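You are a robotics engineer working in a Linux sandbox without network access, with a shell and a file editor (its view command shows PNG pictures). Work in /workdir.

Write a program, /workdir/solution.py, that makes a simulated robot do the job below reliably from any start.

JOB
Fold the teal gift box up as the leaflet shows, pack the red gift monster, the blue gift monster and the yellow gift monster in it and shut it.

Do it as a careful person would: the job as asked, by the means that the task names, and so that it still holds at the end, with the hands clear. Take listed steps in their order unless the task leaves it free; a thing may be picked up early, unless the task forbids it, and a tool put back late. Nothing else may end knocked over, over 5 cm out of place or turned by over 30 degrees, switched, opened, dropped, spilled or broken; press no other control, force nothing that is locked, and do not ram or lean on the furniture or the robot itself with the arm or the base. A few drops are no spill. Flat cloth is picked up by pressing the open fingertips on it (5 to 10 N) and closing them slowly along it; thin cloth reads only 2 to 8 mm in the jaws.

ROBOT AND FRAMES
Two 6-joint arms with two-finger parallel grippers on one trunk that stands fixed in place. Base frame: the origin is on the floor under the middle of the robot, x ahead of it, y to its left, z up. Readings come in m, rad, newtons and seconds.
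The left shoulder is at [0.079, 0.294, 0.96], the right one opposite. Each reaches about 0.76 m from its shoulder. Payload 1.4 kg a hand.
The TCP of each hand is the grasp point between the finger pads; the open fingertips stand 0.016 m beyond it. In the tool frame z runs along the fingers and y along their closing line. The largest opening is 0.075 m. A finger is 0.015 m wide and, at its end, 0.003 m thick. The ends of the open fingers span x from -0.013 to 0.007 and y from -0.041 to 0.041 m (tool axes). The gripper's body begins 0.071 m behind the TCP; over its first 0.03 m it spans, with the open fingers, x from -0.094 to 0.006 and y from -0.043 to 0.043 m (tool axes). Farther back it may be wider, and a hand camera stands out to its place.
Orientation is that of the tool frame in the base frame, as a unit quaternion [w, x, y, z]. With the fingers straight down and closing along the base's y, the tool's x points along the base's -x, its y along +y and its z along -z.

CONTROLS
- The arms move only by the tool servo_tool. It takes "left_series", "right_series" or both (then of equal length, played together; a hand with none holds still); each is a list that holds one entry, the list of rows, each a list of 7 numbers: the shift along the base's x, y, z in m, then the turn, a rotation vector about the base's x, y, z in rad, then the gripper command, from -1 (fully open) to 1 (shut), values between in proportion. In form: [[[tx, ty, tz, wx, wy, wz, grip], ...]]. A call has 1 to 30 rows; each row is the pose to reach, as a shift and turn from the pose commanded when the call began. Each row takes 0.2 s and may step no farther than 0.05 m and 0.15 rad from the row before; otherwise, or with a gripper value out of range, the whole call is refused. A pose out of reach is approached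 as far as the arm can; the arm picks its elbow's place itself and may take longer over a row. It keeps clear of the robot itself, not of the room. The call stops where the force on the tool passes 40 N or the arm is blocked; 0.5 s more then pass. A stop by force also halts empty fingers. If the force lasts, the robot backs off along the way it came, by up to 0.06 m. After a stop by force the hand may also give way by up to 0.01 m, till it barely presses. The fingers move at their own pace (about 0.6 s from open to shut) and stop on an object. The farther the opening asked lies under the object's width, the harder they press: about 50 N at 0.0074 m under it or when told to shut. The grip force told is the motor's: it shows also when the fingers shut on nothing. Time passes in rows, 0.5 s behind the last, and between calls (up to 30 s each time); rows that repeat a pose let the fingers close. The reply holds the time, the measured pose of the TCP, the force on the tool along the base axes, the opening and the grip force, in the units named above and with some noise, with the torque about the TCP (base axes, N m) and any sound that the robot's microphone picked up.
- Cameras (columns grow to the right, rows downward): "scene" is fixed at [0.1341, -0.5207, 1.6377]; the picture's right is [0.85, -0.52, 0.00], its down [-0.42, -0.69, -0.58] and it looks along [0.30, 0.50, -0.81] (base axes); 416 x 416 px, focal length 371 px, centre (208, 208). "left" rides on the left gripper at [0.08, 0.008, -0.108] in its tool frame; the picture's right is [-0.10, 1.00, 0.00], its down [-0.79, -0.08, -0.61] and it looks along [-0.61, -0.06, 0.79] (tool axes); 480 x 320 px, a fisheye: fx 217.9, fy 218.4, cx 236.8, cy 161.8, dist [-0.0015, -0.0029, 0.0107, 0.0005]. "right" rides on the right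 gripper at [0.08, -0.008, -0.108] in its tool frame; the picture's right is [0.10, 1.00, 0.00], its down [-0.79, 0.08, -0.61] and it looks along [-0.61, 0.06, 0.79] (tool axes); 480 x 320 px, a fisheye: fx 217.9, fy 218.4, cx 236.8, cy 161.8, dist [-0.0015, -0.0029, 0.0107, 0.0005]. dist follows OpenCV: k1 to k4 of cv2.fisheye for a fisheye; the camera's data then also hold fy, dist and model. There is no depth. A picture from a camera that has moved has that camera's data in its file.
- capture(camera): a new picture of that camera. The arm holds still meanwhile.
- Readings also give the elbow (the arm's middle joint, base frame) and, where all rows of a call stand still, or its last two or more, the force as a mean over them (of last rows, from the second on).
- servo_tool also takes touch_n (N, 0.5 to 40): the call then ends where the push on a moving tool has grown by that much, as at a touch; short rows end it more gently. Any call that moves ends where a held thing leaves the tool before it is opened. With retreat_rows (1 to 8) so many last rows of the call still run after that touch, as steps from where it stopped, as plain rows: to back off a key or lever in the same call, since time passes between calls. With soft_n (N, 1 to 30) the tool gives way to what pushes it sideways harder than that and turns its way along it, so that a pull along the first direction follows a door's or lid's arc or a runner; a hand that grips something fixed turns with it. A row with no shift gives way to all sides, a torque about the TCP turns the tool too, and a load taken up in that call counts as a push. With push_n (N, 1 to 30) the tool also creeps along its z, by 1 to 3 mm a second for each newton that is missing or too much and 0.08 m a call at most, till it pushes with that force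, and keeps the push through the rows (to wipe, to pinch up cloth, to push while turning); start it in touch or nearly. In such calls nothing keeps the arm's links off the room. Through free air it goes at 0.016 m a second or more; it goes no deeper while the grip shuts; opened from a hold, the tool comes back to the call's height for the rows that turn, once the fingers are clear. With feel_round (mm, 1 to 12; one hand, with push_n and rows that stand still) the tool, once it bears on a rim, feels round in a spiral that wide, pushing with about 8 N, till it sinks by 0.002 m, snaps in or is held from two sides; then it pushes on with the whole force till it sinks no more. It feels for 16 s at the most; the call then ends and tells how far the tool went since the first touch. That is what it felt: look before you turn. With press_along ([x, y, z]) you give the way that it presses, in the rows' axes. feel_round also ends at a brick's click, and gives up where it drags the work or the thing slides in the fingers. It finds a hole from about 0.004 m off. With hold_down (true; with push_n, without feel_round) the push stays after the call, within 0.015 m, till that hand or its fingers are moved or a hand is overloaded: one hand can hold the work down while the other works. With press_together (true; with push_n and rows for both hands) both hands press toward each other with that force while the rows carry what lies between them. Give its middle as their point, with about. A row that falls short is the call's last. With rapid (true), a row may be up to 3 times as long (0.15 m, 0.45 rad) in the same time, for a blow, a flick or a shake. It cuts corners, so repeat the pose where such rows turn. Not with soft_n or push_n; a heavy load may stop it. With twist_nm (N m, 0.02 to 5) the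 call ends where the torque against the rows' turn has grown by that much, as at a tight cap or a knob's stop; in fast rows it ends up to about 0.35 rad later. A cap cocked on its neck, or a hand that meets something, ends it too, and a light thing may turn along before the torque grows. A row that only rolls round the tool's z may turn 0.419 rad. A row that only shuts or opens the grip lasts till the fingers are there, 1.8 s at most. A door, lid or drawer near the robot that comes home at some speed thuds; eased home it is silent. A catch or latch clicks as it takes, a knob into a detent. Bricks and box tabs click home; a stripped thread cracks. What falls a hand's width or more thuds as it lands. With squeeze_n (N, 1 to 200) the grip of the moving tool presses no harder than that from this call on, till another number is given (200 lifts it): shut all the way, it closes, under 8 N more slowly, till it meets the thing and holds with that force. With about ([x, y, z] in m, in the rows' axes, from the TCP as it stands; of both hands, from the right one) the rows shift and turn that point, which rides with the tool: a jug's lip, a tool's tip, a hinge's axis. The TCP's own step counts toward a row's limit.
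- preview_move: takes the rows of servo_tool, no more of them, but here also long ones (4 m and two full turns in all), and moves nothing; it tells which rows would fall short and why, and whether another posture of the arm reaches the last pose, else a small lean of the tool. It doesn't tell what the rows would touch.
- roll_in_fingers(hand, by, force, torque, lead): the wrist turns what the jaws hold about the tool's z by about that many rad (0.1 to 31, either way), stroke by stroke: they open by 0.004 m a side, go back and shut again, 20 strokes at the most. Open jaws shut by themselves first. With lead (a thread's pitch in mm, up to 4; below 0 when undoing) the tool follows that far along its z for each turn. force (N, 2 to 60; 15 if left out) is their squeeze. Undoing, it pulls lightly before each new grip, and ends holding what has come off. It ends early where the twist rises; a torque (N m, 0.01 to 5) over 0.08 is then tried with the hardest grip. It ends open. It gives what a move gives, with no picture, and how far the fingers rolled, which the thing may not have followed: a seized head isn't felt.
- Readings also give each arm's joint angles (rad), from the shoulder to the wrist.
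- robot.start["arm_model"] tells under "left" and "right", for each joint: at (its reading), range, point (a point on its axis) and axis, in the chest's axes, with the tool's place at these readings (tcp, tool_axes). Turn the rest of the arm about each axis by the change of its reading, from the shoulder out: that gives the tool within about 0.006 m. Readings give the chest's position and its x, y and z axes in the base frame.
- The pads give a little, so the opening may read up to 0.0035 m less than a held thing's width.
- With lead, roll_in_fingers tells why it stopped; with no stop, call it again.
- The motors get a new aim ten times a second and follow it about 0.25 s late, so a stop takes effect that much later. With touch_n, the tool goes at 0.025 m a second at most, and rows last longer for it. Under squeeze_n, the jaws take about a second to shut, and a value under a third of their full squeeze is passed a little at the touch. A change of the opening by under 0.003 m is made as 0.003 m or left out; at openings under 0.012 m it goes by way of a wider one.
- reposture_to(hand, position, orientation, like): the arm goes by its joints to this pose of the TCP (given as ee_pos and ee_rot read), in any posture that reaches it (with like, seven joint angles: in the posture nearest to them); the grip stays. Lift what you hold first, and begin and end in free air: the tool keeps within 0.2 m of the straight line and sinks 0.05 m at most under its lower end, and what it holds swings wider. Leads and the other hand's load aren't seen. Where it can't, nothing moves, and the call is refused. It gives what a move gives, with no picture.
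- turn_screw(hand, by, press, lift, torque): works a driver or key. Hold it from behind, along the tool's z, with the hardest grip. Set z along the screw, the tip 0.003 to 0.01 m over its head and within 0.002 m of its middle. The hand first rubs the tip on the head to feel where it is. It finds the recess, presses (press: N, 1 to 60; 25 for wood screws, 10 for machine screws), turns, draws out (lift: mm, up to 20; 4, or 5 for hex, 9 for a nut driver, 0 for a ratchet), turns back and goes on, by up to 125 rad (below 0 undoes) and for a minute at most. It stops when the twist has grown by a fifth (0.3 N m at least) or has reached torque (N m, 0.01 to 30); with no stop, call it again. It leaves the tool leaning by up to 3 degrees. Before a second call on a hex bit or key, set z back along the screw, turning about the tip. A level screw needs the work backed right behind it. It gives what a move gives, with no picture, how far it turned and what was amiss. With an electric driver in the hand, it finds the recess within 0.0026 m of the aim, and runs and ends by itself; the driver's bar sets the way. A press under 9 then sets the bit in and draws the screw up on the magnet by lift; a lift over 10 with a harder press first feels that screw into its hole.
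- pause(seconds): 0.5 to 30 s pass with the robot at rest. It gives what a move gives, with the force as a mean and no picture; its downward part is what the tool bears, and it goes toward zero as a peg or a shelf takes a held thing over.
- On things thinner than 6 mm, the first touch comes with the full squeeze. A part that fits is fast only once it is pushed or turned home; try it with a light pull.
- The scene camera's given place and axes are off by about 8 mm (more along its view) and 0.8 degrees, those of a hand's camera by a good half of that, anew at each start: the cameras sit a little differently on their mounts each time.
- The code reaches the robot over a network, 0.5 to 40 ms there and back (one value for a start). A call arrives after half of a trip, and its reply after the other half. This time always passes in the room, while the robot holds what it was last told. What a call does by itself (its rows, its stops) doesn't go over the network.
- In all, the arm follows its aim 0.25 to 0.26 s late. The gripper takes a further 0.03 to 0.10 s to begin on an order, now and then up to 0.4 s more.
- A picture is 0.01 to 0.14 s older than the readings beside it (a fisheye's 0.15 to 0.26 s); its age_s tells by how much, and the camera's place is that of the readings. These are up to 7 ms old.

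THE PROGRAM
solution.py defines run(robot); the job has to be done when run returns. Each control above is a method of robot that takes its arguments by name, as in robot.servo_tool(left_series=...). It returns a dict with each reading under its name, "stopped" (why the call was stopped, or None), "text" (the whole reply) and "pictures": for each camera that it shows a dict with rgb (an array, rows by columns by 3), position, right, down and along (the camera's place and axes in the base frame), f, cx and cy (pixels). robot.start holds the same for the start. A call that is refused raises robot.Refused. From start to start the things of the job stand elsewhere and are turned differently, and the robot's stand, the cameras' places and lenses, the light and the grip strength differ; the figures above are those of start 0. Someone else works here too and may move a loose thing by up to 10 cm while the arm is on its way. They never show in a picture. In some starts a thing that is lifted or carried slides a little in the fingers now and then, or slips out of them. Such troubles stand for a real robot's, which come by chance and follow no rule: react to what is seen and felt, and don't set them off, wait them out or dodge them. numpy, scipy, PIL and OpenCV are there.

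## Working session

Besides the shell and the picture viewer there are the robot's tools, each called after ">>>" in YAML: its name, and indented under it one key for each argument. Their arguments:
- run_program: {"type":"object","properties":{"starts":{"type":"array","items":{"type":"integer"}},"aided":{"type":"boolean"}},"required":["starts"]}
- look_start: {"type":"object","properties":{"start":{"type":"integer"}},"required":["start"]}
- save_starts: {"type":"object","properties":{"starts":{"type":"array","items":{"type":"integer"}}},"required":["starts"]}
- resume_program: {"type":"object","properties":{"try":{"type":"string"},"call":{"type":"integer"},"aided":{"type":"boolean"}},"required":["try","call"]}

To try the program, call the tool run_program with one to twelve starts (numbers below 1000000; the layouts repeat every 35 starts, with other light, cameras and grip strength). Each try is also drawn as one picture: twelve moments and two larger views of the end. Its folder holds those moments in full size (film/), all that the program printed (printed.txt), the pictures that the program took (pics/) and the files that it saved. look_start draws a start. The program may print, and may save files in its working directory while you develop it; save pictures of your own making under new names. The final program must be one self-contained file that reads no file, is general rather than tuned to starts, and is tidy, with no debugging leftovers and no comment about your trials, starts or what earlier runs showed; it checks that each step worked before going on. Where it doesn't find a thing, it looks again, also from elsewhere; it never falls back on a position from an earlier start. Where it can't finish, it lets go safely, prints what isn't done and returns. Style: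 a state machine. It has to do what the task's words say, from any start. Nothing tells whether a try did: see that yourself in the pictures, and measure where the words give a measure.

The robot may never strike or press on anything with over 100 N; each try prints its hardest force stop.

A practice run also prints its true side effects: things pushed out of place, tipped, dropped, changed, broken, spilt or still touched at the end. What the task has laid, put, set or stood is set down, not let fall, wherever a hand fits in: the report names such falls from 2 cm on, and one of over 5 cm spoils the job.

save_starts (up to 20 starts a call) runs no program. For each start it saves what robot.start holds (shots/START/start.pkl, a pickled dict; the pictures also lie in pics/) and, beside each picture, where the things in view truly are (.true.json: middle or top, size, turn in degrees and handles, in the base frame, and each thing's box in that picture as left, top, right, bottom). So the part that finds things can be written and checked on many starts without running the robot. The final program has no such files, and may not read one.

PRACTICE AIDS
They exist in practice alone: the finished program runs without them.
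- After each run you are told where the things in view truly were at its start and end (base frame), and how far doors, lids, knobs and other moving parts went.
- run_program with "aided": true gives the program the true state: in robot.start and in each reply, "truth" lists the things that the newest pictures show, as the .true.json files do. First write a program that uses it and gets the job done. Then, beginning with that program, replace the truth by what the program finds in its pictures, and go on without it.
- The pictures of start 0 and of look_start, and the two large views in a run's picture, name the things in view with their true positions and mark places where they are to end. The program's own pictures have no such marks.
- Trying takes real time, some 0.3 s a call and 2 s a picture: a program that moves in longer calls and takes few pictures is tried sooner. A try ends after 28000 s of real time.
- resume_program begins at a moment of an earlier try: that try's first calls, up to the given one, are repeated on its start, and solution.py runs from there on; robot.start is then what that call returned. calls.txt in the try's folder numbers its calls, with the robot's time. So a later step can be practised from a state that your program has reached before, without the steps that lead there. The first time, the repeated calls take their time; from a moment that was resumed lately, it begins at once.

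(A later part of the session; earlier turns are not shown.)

```bash
cd /workdir && cat runs/$(ls runs | tail -1)/out.txt
```

```text
resume (0.0, '/workdir/runs/042_start13/ck_61_136.60.pkl')
drift [np.float64(0.0), np.float64(0.0)]
== front_wall after call 61 t=136.6
 62 ready: L tip(-12 -143 21) err(-5 -3 0) F(1 0 -2) g74.9 R tip(29 31 3) err(1 -3 -0) F(-2 2 -16) g0.0 | box [408 144 741] -83 t0 FW=20 LS=87 LFE=91 LBE=92 RS=84 RFE=92 RBE=91
 63 first: L tip(-6 -44 82) err(1 -0 -1) F(-0 3 -0) g45.2 R tip(28 30 2) err(0 -4 -1) F(-2 2 -17) g0.0 | box [409 144 741] -83 t0 FW=91 WT=8 IW=5 LS=87 LFE=91 LBE=92 RS=84 RFE=92 RBE=91
 64 second: L tip(-12 -174 52) err(-5 -4 0) F(1 1 -2) g0.0 R tip(29 30 3) err(1 -3 -1) F(-3 2 -17) g0.0 | box [409 144 741] -83 t0 FW=41 LS=87 LFE=92 LBE=92 RS=84 RFE=92 RBE=91
 65 upright: L tip(-7 -88 90) err(1 1 -2) F(-0 3 1) g39.6 R tip(28 30 3) err(0 -3 0) F(-3 2 -17) g0.0 | box [409 144 741] -83 t0 FW=91 WT=8 IW=6 LS=87 LFE=92 LBE=92 RS=84 RFE=92 RBE=91
 66 up: L tip(-7 -75 67) err(1 1 -3) F(-0 1 -1) g74.9 R tip(28 30 3) err(0 -3 0) F(-3 2 -17) g0.0 | box [409 144 741] -83 t0 FW=91 WT=59 IW=14 LS=87 LFE=100 LBE=92 RS=85 RFE=96 RBE=91
 67 level: L tip(-7 -76 45) err(1 -3 -1) F(-0 -0 -6) g74.9 R tip(28 30 3) err(0 -3 -0) F(-3 2 -17) g0.0 | box [409 144 741] -83 t0 FW=91 WT=74 IW=35 LS=88 LFE=97 LBE=92 RS=88 RFE=97 RBE=91
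 68 over: L tip(-9 -84 24) err(-2 -1 -5) F(-1 -3 -1) g65.3 R tip(28 30 3) err(0 -3 -0) F(-3 2 -17) g0.0 | box [409 144 741] -83 t0 FW=88 WT=81 IW=67 LS=88 LFE=89 LBE=92 RS=88 RFE=89 RBE=91
 69 down: L tip(-5 -66 16) err(2 3 -1) F(-0 -1 -1) g20.5 R tip(28 30 3) err(0 -3 -0) F(-3 2 -17) g0.0 | box [409 144 741] -83 t0 FW=88 WT=80 IW=84 LS=88 LFE=90 LBE=92 RS=88 RFE=90 RBE=91
 70 pinched: L tip(-4 -71 16) err(3 0 1) F(-0 1 -2) g8.6 R tip(28 30 3) err(1 -3 -0) F(-3 2 -17) g0.0 | box [409 144 741] -83 t0 FW=90 WT=68 IW=112 LS=88 LFE=90 LBE=92 RS=88 RFE=90 RBE=91
 71 off: L tip(-5 -73 84) err(2 -0 -1) F(-0 0 0) g39.6 R tip(28 31 3) err(-0 -2 0) F(-3 2 -18) g0.0 | box [409 144 741] -83 t0 FW=51 WT=43 IW=58 LS=87 LFE=88 LBE=92 RS=85 RFE=87 RBE=91
== END None after call 72 t=167.3 box [409 145 741] -83 t0 FW=51 WT=43 IW=58 LS=87 LFE=88 LBE=92 RS=85 RFE=87 RBE=91
```

```bash
cd /workdir && ls && ls src tmp && wc -l src/*.py && cat src/a_geom.py src/c_box.py
```

```text
build.sh
dev.py
dry.py
lg.py
old
pics
runs
sheet.py
shots
solution.py
src
start0
tmp
view.py
src:
a_geom.py
b_arm.py
c_box.py
e_job.py
z_dev.py

tmp:
a.png
b.png
blank.npy
cal.py
chain.py
e_job_iwfirst.py
finger.py
fit0.py
fits.pkl
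fric.py
hand.py
m0.png
m1.png
m2.png
mom.py
outline.py
self.py
t.py
t2.py
   74 src/a_geom.py
  221 src/b_arm.py
   62 src/c_box.py
  257 src/e_job.py
   82 src/z_dev.py
  696 total
import cv2
import numpy as np
from scipy.ndimage import map_coordinates
from scipy.optimize import least_squares
from scipy.spatial.transform import Rotation

# Lengths are in millimetres, angles in degrees and forces in newtons unless said otherwise.
TABLE = 740.0
EYE = np.eye(3)


class Halt(Exception):
    """A step cannot be carried on."""


def sin(a):
    return np.sin(np.radians(a))


def cos(a):
    return np.cos(np.radians(a))


def wrap(a):
    return (a + 180) % 360 - 180


def norm(v):
    return np.linalg.norm(v, axis=-1)


def expr(w):
    """Rotation matrix of a rotation vector in radians."""
    return cv2.Rodrigues(np.asarray(w, float))[0]


def logr(R):
    return Rotation.from_matrix(R).as_rotvec()


def rot(x=0.0, y=0.0, z=0.0):
    return expr(np.radians([x, y, z]))


def aim(tilt=0.0, pitch=0.0, roll=0.0, yaw=0.0):
    """Tool orientation in the box's axes. At zero the fingers point down and close along x, with the
    camera to the front; tilt swings them toward +x, pitch toward +y, roll turns the camera toward +x."""
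    return rot(z=yaw) @ rot(y=-tilt) @ rot(x=pitch) @ rot(z=90 + roll) @ np.diag([-1.0, 1.0, -1.0])


class Frame:
    """A rigid frame."""

    def __init__(self, R=EYE, p=(0, 0, 0)):
        self.R, self.p = np.array(R, float), np.array(p, float)

    def __call__(self, points):
        return self.p + np.asarray(points, float) @ self.R.T

    def local(self, points):
        return (np.asarray(points, float) - self.p) @ self.R

    def sub(self, R=EYE, at=(0, 0, 0)):
        return Frame(self.R @ R, self(at))

    def turned(self, R, about):
        return self.sub(R, about - R @ about)


WORLD = Frame()


def on_table(x, y, yaw):
    return Frame(rot(z=yaw), (x, y, TABLE))


# ---------------------------------------------------------------- the box

# Box axes: origin under the base's middle, +x to the right, +y toward the lid.
# Each panel is given on the flat blank: parent, a point of its crease, the way from the crease outward, outline.
CARD = 3.0
MID = CARD / 2


def both_halves(half):
    return half + [(-x, y) for x, y in reversed(half)]


def blank_panels():
    panels = {
        "base": (None, None, None, both_halves([(89, -74), (89, 74)])),
        "front wall": ("base", (0, -74), (0, -1), both_halves([(90, -123.5), (90, -74)])),
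        "wall top": ("front wall", (0, -123.5), (0, -1), both_halves([(86, -130), (86, -123.5)])),
        "inner wall": ("wall top", (0, -130), (0, -1),
                       both_halves([(33, -176), (33, -179), (66, -179), (66, -176), (83, -176), (85.5, -130)])),
        "back wall": ("base", (0, 74), (0, 1), both_halves([(88.5, 74), (88.5, 123)])),
        "lid": ("back wall", (0, 123), (0, 1), both_halves([(84.5, 123), (84.5, 261)])),
        "lid flap": ("lid", (0, 261), (0, 1), both_halves([(79, 261), (68, 301)]))}
    right = {
        "side": ("base", (89, 0), (1, 0), [(89, -71), (138, -71), (138, 71), (89, 71)]),
        "front ear": ("side", (114, -71), (0, -1), [(92, -71), (92, -129), (126, -129), (136, -109), (136.5, -71)]),
        "back ear": ("side", (114, 71), (0, 1), [(92.5, 71), (136.5, 71), (136, 107), (126, 127), (92.5, 127)]),
        "lid wing": ("lid", (84.5, 190), (1, 0),
                     [(84.5, 129), (93, 132), (104, 142), (115, 156), (125.5, 175), (125.5, 238), (84.5, 254)])}
    for s, hand in (-1, "left "), (1, "right "):
        for name, (parent, pivot, out, outline) in right.items():
            panels[hand + name] = (hand + parent if parent == "side" else parent, (s * pivot[0], pivot[1]),
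                                   (s * out[0], out[1]), [(s * x, y) for x, y in outline[::s]])
    return panels


PANELS = blank_panels()
CREASES = [name for name in PANELS if name != "base"]


class Box:
    """The box's place on the table and the angle of each crease."""

    def __init__(self, x, y, yaw, angles=None):
        self.place = np.array([x, y, yaw], float)
        self.angles = {name: 0.0 for name in CREASES} | (angles or {})

    @property
    def frame(self):
        return on_table(*self.place)

    def bent(self, angles):
        return Box(*self.place, self.angles | angles)

    def panel(self, name, angle=None):
        """The frame that takes points of the flat blank to where this panel has them."""
        if name == "base":
            return self.frame
        parent, pivot, out, _ = PANELS[name]
        angle = self.angles[name] if angle is None else angle
        return self.panel(parent).turned(rot(out[1] * angle, -out[0] * angle), np.array([*pivot, MID]))
```

```bash
cd /workdir && cat src/b_arm.py
```

```text
# ---------------------------------------------------------------- arms

JOINTS = [0, 1, 3, 4, 5, 6]
STIFFNESS = np.array([80, 80, 80, 10, 10, 10]) * 1e3    # N mm per radian
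OPEN = 75.0


def meets_trunk(tool, margin=0):
    x, _, z = tool([(80, 0, -115), (0, 0, 0), (-20, 35, -90), (-20, -35, -90), (-44, 0, -170)]).T
    return np.any((x < 196 + margin) & (z < 878 + margin))


class Chain:
    """Kinematics of one arm; joint angles are in radians."""

    def __init__(self, model, chest):
        self.points = (np.array(model["point"])[JOINTS] + chest) * 1000
        axes = np.array(model["axis"])[JOINTS]
        self.axes = axes / norm(axes)[:, None]
        self.zero = np.array(model["at"])[JOINTS]
        self.low, self.high = np.array(model["range"])[JOINTS].T
        self.tool = Frame(expr(logr(np.array(model["tool_axes"]).T)), (np.array(model["tcp"]) + chest) * 1000)

    def links(self, q):
        """The tool's frame, and each joint's place and axis."""
        R, t, points, axes = EYE, np.zeros(3), np.empty((6, 3)), np.empty((6, 3))
        for i in range(6):
            points[i], axes[i] = R @ self.points[i] + t, R @ self.axes[i]
            R = R @ expr(self.axes[i] * (q[i] - self.zero[i]))
            t = points[i] - R @ self.points[i]
        return Frame(R @ self.tool.R, R @ self.tool.p + t), points, axes

    def pose(self, q):
        return self.links(q)[0]

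    def jacobian(self, q, point=(0, 0, 0)):
        tool, points, axes = self.links(q)
        return np.cross(axes, tool(point) - points).T

    def solve(self, goal, q, margin=0.04):
        for _ in range(60):
            tool, points, axes = self.links(q)
            e = np.r_[goal.p - tool.p, 200 * logr(goal.R @ tool.R.T)]
            if e @ e < 1e-4:
                break
            J = np.vstack([np.cross(axes, tool.p - points).T, 200 * axes.T])
            dq = np.linalg.solve(J.T @ J + (1 + 0.05 * e @ e) * np.eye(6), J.T @ e)
            q = np.clip(q + dq * min(1, 0.4 / np.abs(dq).max()), self.low + margin, self.high - margin)
        return q, norm(e)


class Way:
    """A way-point: a point of the hand goes to `at` in `frame`, with the tool turned as R and pushing with `push`.
    `finger` picks that point: the middle of the tips (0), the tip on the tool's +y (1) or -y (-1) side."""

    def __init__(self, frame, at, R, gap=None, finger=0, push=(0, 0, 0), point=(0, 0, 16), step=40, turn=8, rows=1, stay=0):
        self.at, self.R, self.push = frame(at), frame.R @ R, frame.R @ np.array(push, float)
        self.gap, self.finger, self.point = gap, finger, np.array(point, float)
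        self.step, self.turn, self.rows, self.stay = step, np.radians(turn), rows, stay

    def offset(self, gap):
        return self.point + (0, self.finger * gap / 2, 0)

    def tool(self):
        return Frame(self.R, self.at - self.R @ self.offset(self.gap or 0))


class Arm:
    """One arm: its calibration, and commands that allow for its soft, rubbing joints."""

    def __init__(self, name, start):
        self.name, self.side = name, -1 if name == "left" else 1
        self.chain = Chain(start["arm_model"][name], start["chest position"])
        self.offset, self.reach = np.zeros(6), np.zeros(3)
        self.q = self.chain.zero
        self.read(start)
        self.gap = self.opening
        self.anchor()

    def read(self, reply):
        w, x, y, z = reply[self.name + "_ee_rot"]
        self.told = Frame(Rotation.from_quat([x, y, z, w]).as_matrix(), np.array(reply[self.name + "_ee_pos"]) * 1000)
        self.before, self.q = self.q, np.array(reply[self.name + "_joint angles"])[JOINTS]
        self.opening = reply[self.name + "_opening"] * 1000

    def anchor(self):
        """Take the measured pose as the commanded one, as the robot does after a stop."""
        self.sent, self.sent_q, self.goal = self.told, self.q.copy(), self.q.copy()
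        self.sense, self.trim, self.load = np.zeros(6), np.zeros(6), np.zeros(6)
        self.push = np.zeros(3)

    def pose(self, q=None):
        """Where the tool truly is at these joint readings."""
        return self.chain.pose((self.q if q is None else q) + self.offset).sub(at=self.reach)

    def solve(self, frame, q):
        q, miss = self.chain.solve(frame.sub(at=-self.reach), q + self.offset)
        return q - self.offset, miss

    def friction(self, q):
        """How far each joint trails its command, in radians."""
        tool, points, _ = self.chain.links(q)
        centres = np.array([points[2], points[3], points[4], points[5] + 50 * tool.R[:, 2]])
        weight = (norm((centres - points[0])[:, :2]) - 20) @ [7.4, 7.4, 8.8, 6.9]
        return np.array([0.004, 3e-6 * weight, 0.019, 0.019, 0.015, 0.014])

    def plan(self, ways):
        """Rows of (joint angles, push, push's joint lead, gap) through the way-points."""
        q, push, gap, rows = self.goal, self.push, self.gap, []
        tool = self.pose(q)
        for way in ways:
            start, turn = tool(way.offset(gap)), logr(way.R @ tool.R.T)
            last_gap = gap if way.gap is None else way.gap
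            n = int(max(way.rows, np.ceil(norm(way.at - start) / way.step), np.ceil(norm(turn) / way.turn)))
            for k in np.arange(1, n + 1) / n:
                R, g, f = expr(turn * k) @ tool.R, gap + (last_gap - gap) * k, push + (way.push - push) * k
                target = Frame(R, start + (way.at - start) * k - R @ way.offset(g))
                q, miss = self.solve(target, q)
                if miss > 3:
                    raise Halt(f"the {self.name} hand cannot reach {target.p.round()}")
                load = self.chain.jacobian(q, way.offset(g) + self.reach).T @ f / STIFFNESS
                if meets_trunk(self.chain.pose(q + load)):
                    raise Halt(f"the {self.name} hand would meet the trunk at {target.p.round()}")
                rows.append((q, f, load, g))
            rows += rows[-1:] * way.stay
            tool, push, gap = target, way.push, last_gap
        return rows

    def command(self, q, push, load, gap):
        change = q - self.goal
        self.sense = np.clip(self.sense + change / 0.003, -1, 1)
        self.trim *= np.exp(-np.abs(change) / 0.15)
        self.goal, self.push, self.load, self.gap = q, push, load, gap
        return self.lead(q)

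    def lead(self, q):
        return np.clip(q + self.sense * self.friction(q) + self.trim + self.load, self.chain.low + 0.01, self.chain.high - 0.01)

    def force(self, lag):
        """The push of the fingertips that this lag of the joints amounts to."""
        weights = 1 / self.friction(self.q).clip(0.008)
        J = (self.chain.jacobian(self.q, (0, 0, 16)) / STIFFNESS * weights).T
        return np.linalg.lstsq(J, lag * weights, rcond=None)[0]

    def observe(self, limit):
        """Take what the joints trail by, beyond their friction, into the next commands."""
        lag, rub, moved = self.sent_q - self.q - self.load, self.friction(self.q), self.q - self.before
        self.trim = np.where(np.abs(moved) > 0.002, lag - np.sign(moved) * rub, np.clip(self.trim, lag - rub, lag + rub))
        self.trim *= min(1, limit / max(norm(self.force(self.trim)), 0.01))

    def follow(self, q, push, load, gap):
        self.goal, self.push, self.load, self.gap = q, push, load, gap
        self.sense = np.clip((q - self.q) / 0.003, -1, 1)
        return self.lead(q)

    def error(self):
        return self.pose(self.goal).p - self.pose().p


class Rig:
    """Both arms, moved together."""

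    def __init__(self, robot):
        self.robot, self.reply = robot, robot.start
        self.arms = self.left, self.right = Arm("left", robot.start), Arm("right", robot.start)

    def plans(self, paths):
        """The arms' rows, of one length."""
        plans = {arm: arm.plan(ways if isinstance(ways, list) else [ways]) or [(arm.goal, arm.push, arm.load, arm.gap)]
                 for arm, ways in paths.items()}
        return [{arm: plan[min(i, len(plan) - 1)] for arm, plan in plans.items()} for i in range(max(map(len, plans.values())))]

    def move(self, paths, hold=0):
        """Go through the way-points at one go."""
        steps = self.plans(paths)
        self.play([{arm: (arm.command(*row), row[3]) for arm, row in step.items()} for step in steps + steps[-1:] * hold])

    def track(self, paths, limit=5):
        """Go row by row, and make up for whatever holds the hands back, up to `limit` newtons."""
        for step in self.plans(paths):
            for arm in step:
                arm.observe(limit)
            self.play([{arm: (arm.follow(*row), row[3]) for arm, row in step.items()}])

    def settle(self, *arms, within=1.5, tries=2, limit=2):
        for _ in range(tries):
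            off = {arm: [] for arm in arms if norm(arm.error()) > within}
            if off:
                self.track(off, limit)

    def play(self, steps):
        rows = {arm: [(arm.sent, None)] for arm in steps[0]}
        for step in steps:
            for n in range(1, 40):
                parts = {arm: [arm.chain.pose(arm.sent_q + (q - arm.sent_q) * (j + 1) / n) for j in range(n)]
                         for arm, (q, _) in step.items()}
                if all(norm(a.p - b.p) < 48 and norm(logr(a.R @ b.R.T)) < 0.146
                       for arm in step for a, b in zip([rows[arm][-1][0]] + parts[arm], parts[arm])):
                    break
            for arm, (q, gap) in step.items():
                rows[arm] += [(pose, gap) for pose in parts[arm]]
                arm.sent_q = q
        for i in range(1, max(map(len, rows.values())), 30):
            self.send({arm: r[i:i + 30] for arm, r in rows.items()})

    def send(self, rows):
        series = {arm.name + "_series": [[[*((pose.p - arm.sent.p) / 1000).tolist(), *logr(pose.R @ arm.sent.R.T).tolist(),
                                           float(np.clip(1 - 2 * gap / OPEN, -1, 1))] for pose, gap in part]]
                  for arm, part in rows.items()}
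        self.reply = self.robot.servo_tool(**series)
        for arm in self.arms:
            arm.read(self.reply)
        for arm, part in rows.items():
            arm.sent = part[-1][0]
        trouble = self.reply["stopped"] or next((key for key in self.reply if " hand " in key), None)
        if trouble:
            for arm in rows:
                arm.anchor()
            raise Halt(f"the move was cut short ({trouble})")
```

```bash
cd /workdir && cat src/e_job.py src/z_dev.py
```

```text
# ---------------------------------------------------------------- the job
STOP = ()
NEXT = None
K_SIDE = 12.0    # N mm per degree


def rest(most):
    return max(0.0, 0.6 * (most - 10))


def side_name(s):
    return "left side" if s < 0 else "right side"


class Job(Rig):
    FIRST = "drag"

    def step(self, state):
        return getattr(self, state)()

    def look(self):
        return self.robot.box()

    def rep(self, tag, *arms, **k):
        rep(self, tag, *arms, **k)

    def drag(self):
        L, R = self.arms
        L.offset = np.array([-11.4, 10.9, -1.6, 4.2, 2.1, -11.]) * 1e-3
        R.offset = np.array([-21.9, 13.9, -5.9, 12.2, -31.7, 14.2]) * 1e-3
        L.reach = R.reach = np.array([0, 0, -4.0])
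        self.move({R: Way(WORLD, (330, -250, 900), aim(-20, 0, yaw=-90)), L: Way(WORLD, (330, 200, 900), aim(yaw=-90))}, hold=3)
        self.robot.capture(camera="left")
        goal = np.array([410, 170, -85.0])
        for _ in range(2):
            box = self.look()
            B, p = box.frame, np.array([-40, 0, 3.0])
            if norm((goal - box.place) * (1, 1, 4)) < 15:
                break
            way = (goal - box.place)[:2] / norm((goal - box.place)[:2])
            self.move({L: [Way(B, p + (0, 0, 25), aim(), OPEN), Way(B, p, aim(), step=6), Way(B, p, aim(), push=(0, 0, -10), rows=2)]})
            self.rep("down", L)
            ways = []
            for k in np.linspace(0.1, 1, 10):
                F = on_table(*(box.place + (goal - box.place) * k))
                ways.append(Way(F, p, aim(), push=F.R.T @ np.r_[5 * way, -10], step=20))
            self.move({L: ways})
            self.rep("dragged", L)
            self.move({L: [Way(F, p, aim(), rows=2), Way(F, p + (0, 0, 40), aim())]})
            self.rep("up", L)
        return "scoop"

    def scoop(self):
        L, R = self.arms
        B, holder = self.look().frame, aim(-30, 12)
        self.move({L: Way(B, (-152, 0, 25), aim(5), OPEN, 1), R: Way(B, (120, 0, 25), holder, 0)})
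        self.move({R: [Way(B, (120, 0, 3), holder, step=6), Way(B, (120, 0, 3), holder, push=(0, 0, -18), rows=3)],
                   L: [Way(B, (-150, 0, 0), aim(5), None, 1, (0, 0, -1), step=6), Way(B, (-150, 0, 0), aim(5), None, 1, (0, 0, -1), rows=2),
                       Way(B, (-138, 0, 0), aim(5), None, 1, (7, 0, -2), rows=4)]})
        self.rep("push", L, R)
        c = B.local(L.pose()((0, OPEN / 2, 16))) + (0, 0, 16)
        self.move({L: [Way(B, c, aim(5), None, 1, (7, 0, 0), rows=7), Way(B, c, aim(5, 35), None, 1, (7, 0, 0), turn=4),
                       Way(B, c, aim(32, 35), None, 1, (4.3, 0, 0), turn=5), Way(B, c, aim(49, 35), None, 1, (3, 0, 0), turn=5),
                       Way(B, c + (10, 0, -3), aim(57, 29), None, 1, (1, 0, 0), turn=5), Way(B, c + (22, 0, -5), aim(64, 15), None, 1, turn=5)]})
        self.rep("in", L)
        self.move({L: Way(L.pose(L.goal), (0, 0, 16), EYE, 0, rows=4)}, hold=2)
        self.rep("grip", L)
        self.move({R: [Way(B, (120, 0, 10), holder, rows=3), Way(B, (190, 0, 100), aim(-45, 15), 45)]})
        self.B = B
        return "raise_sides"

    def on_side(self, B, s, angle, r=17, pitch=15, **k):
        return Way(B, (s * (89 + r * cos(angle)), 0, MID + r * sin(angle)), aim(-s * (90 - angle), pitch), **k)

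    def raise_sides(self):
        L, R = self.arms
        B = self.B
        self.move({L: [Way(B, (-106, 0, 50), aim(64, 15), step=15), Way(B, (-106, 0, 105), aim(80, 15), step=15)],
                   R: Way(B, (160, 0, 58), aim(-64, 25), 50, -1)})
        self.move({R: Way(B, (108, 0, 33), aim(-64, 25), 50, -1, step=15)})
        self.rep("under", L, R, F=B)
        up = B.sub(at=(0, 0, 45))
        self.move({L: self.on_side(up, -1, 18, step=10), R: self.on_side(up, 1, 26, 22, 25, finger=-1, step=5)})
        self.rep("level", L, R, F=B)
        self.move({L: self.on_side(up, -1, 26, rows=4), R: self.on_side(up, 1, 26, 22, 25, gap=0, finger=-1, rows=4)}, hold=2)
        self.rep("grip", L, R, F=B)
        self.move({a: [self.on_side(B.sub(at=(0, 0, 45 * min(1, 1.6 * (1 - k)))), a.side, 26 + 70 * k, 20 + 3 * a.side, 20 + 5 * a.side)
                       for k in np.linspace(0.1, 1, 10)] for a in self.arms})
        self.rep("both", L, R, F=B)
        self.move({a: [self.on_side(B, a.side, x, 20 + 3 * a.side, 20 + 5 * a.side) for x in np.linspace(89, 55, 5)]
                   + [self.on_side(B, a.side, 52, 20 + 3 * a.side, 20 + 5 * a.side, gap=30, rows=2), self.on_side(B, a.side, 52, 75, 20)] for a in self.arms})
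        self.rep("free", L, R, F=B)
        return "left_side"

    def hold(self, arm, B, at, R, force=12):
        at = np.array([*at, CARD])
        return [Way(B, at + (0, 0, 65), R, 0, stay=1), Way(B, at + (0, 0, 22), R, step=25), Way(B, at, R, step=6), Way(B, at, R, push=(0, 0, -force), rows=3)]

    def let_go(self, arm):
        f = arm.pose(arm.goal)
        return [Way(WORLD, f((0, 0, 16)), f.R, rows=2), Way(WORLD, f((0, 0, 16)) + (0, 0, 75), f.R)]

    def press_side(self, arm, other, top):
        box = self.look()
        B, s, name, r = box.frame, arm.side, side_name(arm.side), 37
        start = box.angles[name]

        def at(angle, r=r, off=0, force=0, **k):
            push = force * np.array([-s * sin(angle), 0, cos(angle)]) - (0, 0, force / 4)
            return Way(B, B.local(box.panel(name, angle)((s * (89 + r), 0, -off))), aim(-s * 48, 15), 30, -s, push, **k)
        self.move({other: self.hold(other, B, (-s * 25, 0), aim(s * 35, 15)), arm: [at(start, 70, 10), at(start, r, 8)]})
        self.rep("ready", arm, other)
        self.move({arm: [at(a, force=min(5 + (a - 60) / 40, 0.15 * (a - start))) for a in np.linspace(start, 135, 10)]})
        self.rep("135", arm)
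        force = 7
        for _ in range(5):
            self.move({arm: at(top, force=force, rows=2)})
            x, _, z = B.local(arm.pose()((0, -s * arm.opening / 2, 16)))
            angle = np.degrees(np.arctan2(z - MID - 2.5, s * x - 89)) % 360
            self.rep(f"top {angle:.0f}", arm)
            if angle > top - 2:
                break
            force += min(4, 0.8 + 0.2 * (top - angle))
        self.move({arm: [at(a, force=max(0, a - 90) / 12) for a in np.linspace(145, 82, 7)] + [at(78, 80, 10)], other: []})
        self.move({other: self.let_go(other)})
        self.rep("off", arm)

    def left_side(self):
        self.press_side(self.left, self.right, 160)
        return "right_side"

    def right_side(self):
        self.press_side(self.right, self.left, 160)
        return "left_ears"

    def fold_ear(self, arm, s, end, tilt, pitch):
        """end: -1 front ear, 1 back ear."""
        box = self.look()
        B, side = box.frame, side_name(s)
        ear, start = side[:-4] + ("front ear" if end < 0 else "back ear"), box.angles[side]
        flank = -26 if end < 0 else 7

        def at(angle, lean, gap, off=0, high=0, force=0, near=0, **k):
            F = box.bent({side: lean}).panel(ear, angle)
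            t = np.interp(angle, (25, 65, 140, 175), (38, 35, 35, 38) if end < 0 else (40, 35, 35, 38))
            gap = min(gap, t * sin(max(90, angle)) + np.interp(angle, (115, 150, 175), (26, 7, 0)))
            p = F((s * (89 + 46), end * (71 + t), -8 * max(0, cos(angle))))
            push = force * 44 / t * F.R[:, 2] @ B.R * (angle < 100, 1, 0)
            ways = [Way(B, B.local(p) + (s * off, -end * near, high), aim(-s * tilt, a), gap, s, push, (flank, 0, -4), **k)
                    for a in np.arange(np.interp(angle, (0, 60), pitch), -20, -2)]
            return next(way for way in ways if not meets_trunk(way.tool(), 3))
        out = 14 - 58 * sin(box.angles[ear])
        self.move({arm: [at(0, start, 30, out, 45, near=18, stay=2), at(0, start, 30, out, near=18, step=20, stay=1)]})
        self.rep("beside", arm)
        lean = 75 if end < 0 else 83
        self.move({arm: [at(0, start, 30, 20, force=0.4, near=11, step=12), at(0, 89, 30, force=0.9, near=5, step=12), at(15, 89, 30, force=1.3),
                         at(30, 87, 35, force=1.4), at(45, 85, 42, force=1.4), at(60, lean + 4, 56, force=1.4)]})
        self.rep("begun", arm)
        self.move({arm: [at(a, lean, 70, force=1 + a / 140) for a in (75, 90, 105, 120, 135)]})
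        self.rep("swept", arm)
        shut = at(175, 88 - tilt, 2, rows=2)
        self.move({arm: [at(150, lean, 26, force=2.2), at(163, 88 - tilt, 15, force=2.4), shut]}, hold=2)
        self.rep("pinched", arm)

        def outside(x, gap, high=0, **k):
            return Way(B, (s * x, B.local(shut.at)[1], 48 + high), B.R.T @ shut.R, gap, -s, point=(flank, 0, -4), **k)
        self.move({arm: [outside(93, 20), outside(91, OPEN, rows=4, stay=1), outside(100, OPEN, 10), outside(105, OPEN, 50)]})
        self.rep("off", arm)

    def left_ears(self):
        L, R = self.arms
        B = self.look().frame
        self.move({R: self.hold(R, B, (25, 0), aim(-35, 15)), L: Way(B, (-150, -90, 85), aim(15, 5))})
        self.fold_ear(L, -1, -1, 10, (0, 8))
        self.fold_ear(L, -1, 1, 15, (8, 8))
        self.move({R: self.let_go(R)})
        return "right_ears"

    def right_ears(self):
        L, R = self.arms
        B = self.look().frame
        self.move({R: Way(B, (140, -80, 100), aim(-22, 5)), L: self.hold(L, B, (-25, 0), aim(35, 15))})
        self.fold_ear(R, 1, -1, 12, (0, 8))
        self.fold_ear(R, 1, 1, 22, (33, 33))
        self.move({L: self.let_go(L), R: Way(B, (170, -60, 120), aim(-30, 25))})
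        return "tip_forward"

    def rock(self, end, angle, pitch):
        """Tip the box over its front (end -1) or back (1) crease, so that this wall stays up a little."""
        L = self.left
        box = self.look()
        B, lean = box.frame, box.angles["left side"]

        def at(a, r=18, **k):
            F = B.turned(rot(x=-end * a), np.array([0, 74 * end, 0]))
            way = self.on_side(F.sub(at=(0, -20, 0)), -1, lean, r, pitch, **k)
            way.push = np.array([0, 0, -min(3.0, a / 5)])
            return way
        self.move({L: [at(0, 75, gap=36, stay=1), at(0, step=15), at(0, gap=0, stay=2)]})
        self.rep("grip", L)
        self.move({L: [at(a, turn=5) for a in np.linspace(0, angle, 11)[1:]]})
        self.rep("tipped", L, F=B)
        self.move({L: [at(a) for a in np.linspace(angle, 0, 8)[1:]] + [at(0, gap=36, stay=2), at(0, 80)]})
        self.rep("back", L, F=B)

    def tip_forward(self):
        self.rock(-1, 54, -22)
        return "front_wall"

    def front_wall(self):
        L, R = self.arms
        box = self.look()
        B, start = box.frame, box.angles["front wall"]

        def inner(wall, top, fold):
            return box.bent({"front wall": wall, "wall top": top, "inner wall": fold}).panel("inner wall")

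        def lift(wall, force, gap=OPEN, off=(0, 0, 0), **k):
            curl = 2 * force
            return Way(B, B.local(inner(wall, curl, curl)((-10, -176, 0))) + (0, 0, -np.interp(wall, (20, 30), (14, 20))) + off, aim(15, 0, -90), gap, -1, (0, force, 0), **({'step': 12} | k))

        def bend(wall, top, pitch, force, gap=0, r=26, **k):
            return Way(B, B.local(inner(wall, top, 90 - pitch - wall - top)((-10, -130 - r, MID))), aim(15, pitch, -90), gap,
                       push=(0, -force * sin(wall), -force * cos(wall)), **k)

        def over(wall, top, fold, gap, push=(0, 0), off=(0, 0, 0), **k):
            F, total = inner(wall, top, fold), wall + top + fold
            edge = B.local(F((-10, -176, 0))) + (0, -5, -11)
            face = B.local(F((-10, -166, 0))) + (0, np.interp(total, (150, 210), (-2.5, 0)), 0)
            p = edge + (face - edge) * np.clip((total - 85) / 30, 0, 1)
            return Way(B, p + off, aim(15, 0, -90), gap, 1, (0, *push), **({'step': 10} | k))
        self.move({R: self.hold(R, B, (25, 35), aim(-38, 15, 40)), L: [Way(B, (-90, -60, 110), aim(15, 0, -45)), lift(start, 0, off=(0, -7, 80), stay=1), lift(start, 0, off=(0, -7, 0), step=15)]})
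        self.rep("ready", L, R)
        self.move({L: [lift(start, 0.5, off=(0, 2, 0), stay=1), lift(30, 1), lift(40, 1.1), lift(50, 1.3), lift(60, 1.5), lift(72, 1.7, 60), lift(85, 2, 45), lift(90, 3, 45, stay=1)]})
        self.rep("first", L, R)
        self.move({L: [lift(70, 1.2, 40), lift(55, 0.5, 40), lift(42, 0, 40, (0, -10, 0)), lift(42, 0, 40, (0, -10, 40), stay=1),
                       over(40, 0, 0, 0, off=(0, -10, 30), stay=1), over(40, 0, 0, 0, off=(0, -10, -3), step=15)]})
        self.rep("second", L, R)
        self.move({L: [over(41, 0, 0, 0, (0.6, 0), (0, 2, -3), stay=1), over(50, 2, 1, 0, (0.9, 0), (0, 1, -2)), over(60, 3, 2, 0, (1.2, 0)), over(76, 4, 4, 15, (1.7, 0)),
                       over(90, 8, 7, 40, (3.2, -1))]})
        self.rep("upright", L, R)
        self.move({L: [over(91, 18, 13, 55, (5, -3)), over(91, 36, 12, 70, (4, -3.6)), over(91, 55, 11, 75, (2.8, -4))]})
        self.rep("up", L, R)
        self.move({L: [over(90, 75, 10, 75, (1.5, -4.5)), over(89, 88, 14, 75, (0.5, -6.3))]})
        self.rep("level", L, R)
        self.move({L: [over(85, 90, 32, 75, (-0.8, -7.2)), over(78, 90, 52, 65, (-1.5, -6.3))]})
        self.rep("over", L, R)
        self.move({L: [over(82, 90, 62, 40, (-1, -5), rows=2), over(88, 90, 75, 22, (0, -3), rows=2)]})
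        self.rep("down", L, R)
        self.move({L: [over(90, 90, 90, 3, off=(0, -3, 0), rows=3)]}, hold=2)
        self.rep("pinched", L, R)
        self.move({L: [over(90, 90, 90, 40, off=(0, 15, 10), stay=2), over(90, 90, 90, 40, off=(0, 15, 70))]})
        self.rep("off", L, R)
        self.move({R: self.let_go(R)})
        return None


# ---------------------------------------------------------------- development harness
import glob, os, pickle, sys, traceback
np.set_printoptions(precision=3, suppress=True, linewidth=220)
AB = {n: ''.join(w[0] for w in n.split()).upper() if ' ' in n else n.upper() for n in CREASES}


class Tap:
    """Counts and logs calls, and keeps the truth."""
    def __init__(s, robot):
        s.robot = robot; s.Refused = robot.Refused; s.start = robot.start; s.n = 0; s.truth = {}; s.log = []; s.job = None; s.tag = ''
        s.last = robot.start; s.note(robot.start)
    def note(s, r):
        for t in r.get('truth') or []:
            n = t['name'].replace('teal gift box', '').strip()
            if n == 'gift monster': n += str(sum(k.startswith(n) and v['n'] == s.n for k, v in s.truth.items()))
            s.truth[n] = dict(t, n=s.n)
    def __getattr__(s, name):
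        if name.startswith('__'): raise AttributeError(name)
        def call(**k):
            r = getattr(s.robot, name)(**k); s.n += 1; s.note(r)
            if 'left_ee_pos' in r: s.last = r
            odd = {x: r[x] for x in r if ' hand ' in x or 'sound' in x or 'heard' in x}
            if r['stopped'] or odd: print('   ODD', s.n, r['stopped'], odd)
            arms = {a.name: dict(goal=a.goal.copy(), sent=a.sent_q.copy(), offset=a.offset.copy(), reach=a.reach.copy(), push=a.push.copy(), sense=a.sense.copy()) for a in s.job.arms} if s.job else {}
            s.log.append(dict(n=s.n, call=name, tag=s.tag, r={x: v for x, v in s.last.items() if x not in ('pictures', 'truth', 'arm_model')}, pics=r.get('pictures'), truth=dict(s.truth), arms=arms))
            return r
        return call
    def box(s):
        t = s.truth['']
        return Box(t['centre'][0] * 1000, t['centre'][1] * 1000, t['yaw'], {n: s.truth[n]['now'] for n in CREASES if n in s.truth})
    def state(s):
        if '' not in s.truth: return ''
        b = s.truth['']
        return f"box {np.round(np.array(b['centre'])*1000).astype(int)} {b['yaw']:.0f} t{b['tilt']}{'' if b['n']==s.n else '?'} " + ' '.join(f"{AB[n]}={s.truth[n]['now']:.0f}{'' if s.truth[n]['n']==s.n else '?'}" for n in CREASES if n in s.truth and abs(s.truth[n]['now']) > 1.6)


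def rep(job, tag, *arms, F=None):
    t = job.robot; F = F or t.box().frame; out = []
    for a in arms:
        f = a.force(a.sent_q - a.q - a.sense * a.friction(a.q))
        r = lambda v: ' '.join(f'{x:.0f}' for x in v)
        out.append(f"{a.name[0].upper()} tip({r(F.local(a.pose()((0,0,16))))}) err({r(-a.error() @ F.R)}) F({r(f @ F.R)}) g{a.opening:.1f}")
    print(f'{t.n:3d} {tag}:', ' '.join(out), '|', t.state())


def run(robot):
    sys.stdout = open('out.txt', 'w', buffering=1)
    tap = Tap(robot); st = int(os.getcwd().split('start')[-1].split('_')[0])
    if robot.start.get('time', 0) > 0:
        best = None
        for f in sorted(glob.glob(f'/workdir/runs/*start{st}*/ck_*.pkl')):
            d = abs(float(f.split('_')[-1][:-4]) - robot.start['time'])
            if best is None or d <= best[0] + 1e-6: best = d, f
        print('resume', best)
        job, state, tap.n, truth = load_obj(best[1]); tap.truth = truth | tap.truth; job.robot = tap
        state = NEXT or state
        for a in job.arms: a.before = getattr(a, 'before', a.q)
        print('drift', [np.abs(a.q - np.array(robot.start[a.name + '_joint angles'])[JOINTS]).max() for a in job.arms] if 'left_joint angles' in robot.start else None)
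    else:
        job, state = Job(tap), Job.FIRST
    tap.job = job; job.st = st
    try:
        while state and state not in STOP:
            tap.tag = state; print(f'== {state} after call {tap.n} t={tap.last.get("time")}')
            state = job.step(state)
            job.robot = None; save_obj((job, state, tap.n, tap.truth), f'ck_{tap.n}_{tap.last["time"]:.2f}.pkl'); job.robot = tap
        print(f'== END {state} after call {tap.n} t={tap.last.get("time")}', tap.state())
    except Exception:
        print(traceback.format_exc()[-200:] if isinstance(sys.exc_info()[1], Halt) else traceback.format_exc()[-700:]); print(tap.n, tap.state())
    finally:
        pickle.dump(tap.log, open('log.pkl', 'wb'))


class _P(pickle.Pickler):
    def persistent_id(s, o): return o.__name__ if isinstance(o, type) and globals().get(o.__name__) is o and o.__name__ != 'Rotation' else None
class _U(pickle.Unpickler):
    def persistent_load(s, n): return globals()[n]
def save_obj(o, f):
    with open(f, 'wb') as h: _P(h).dump(o)
def load_obj(f): return _U(open(f, 'rb')).load()
```

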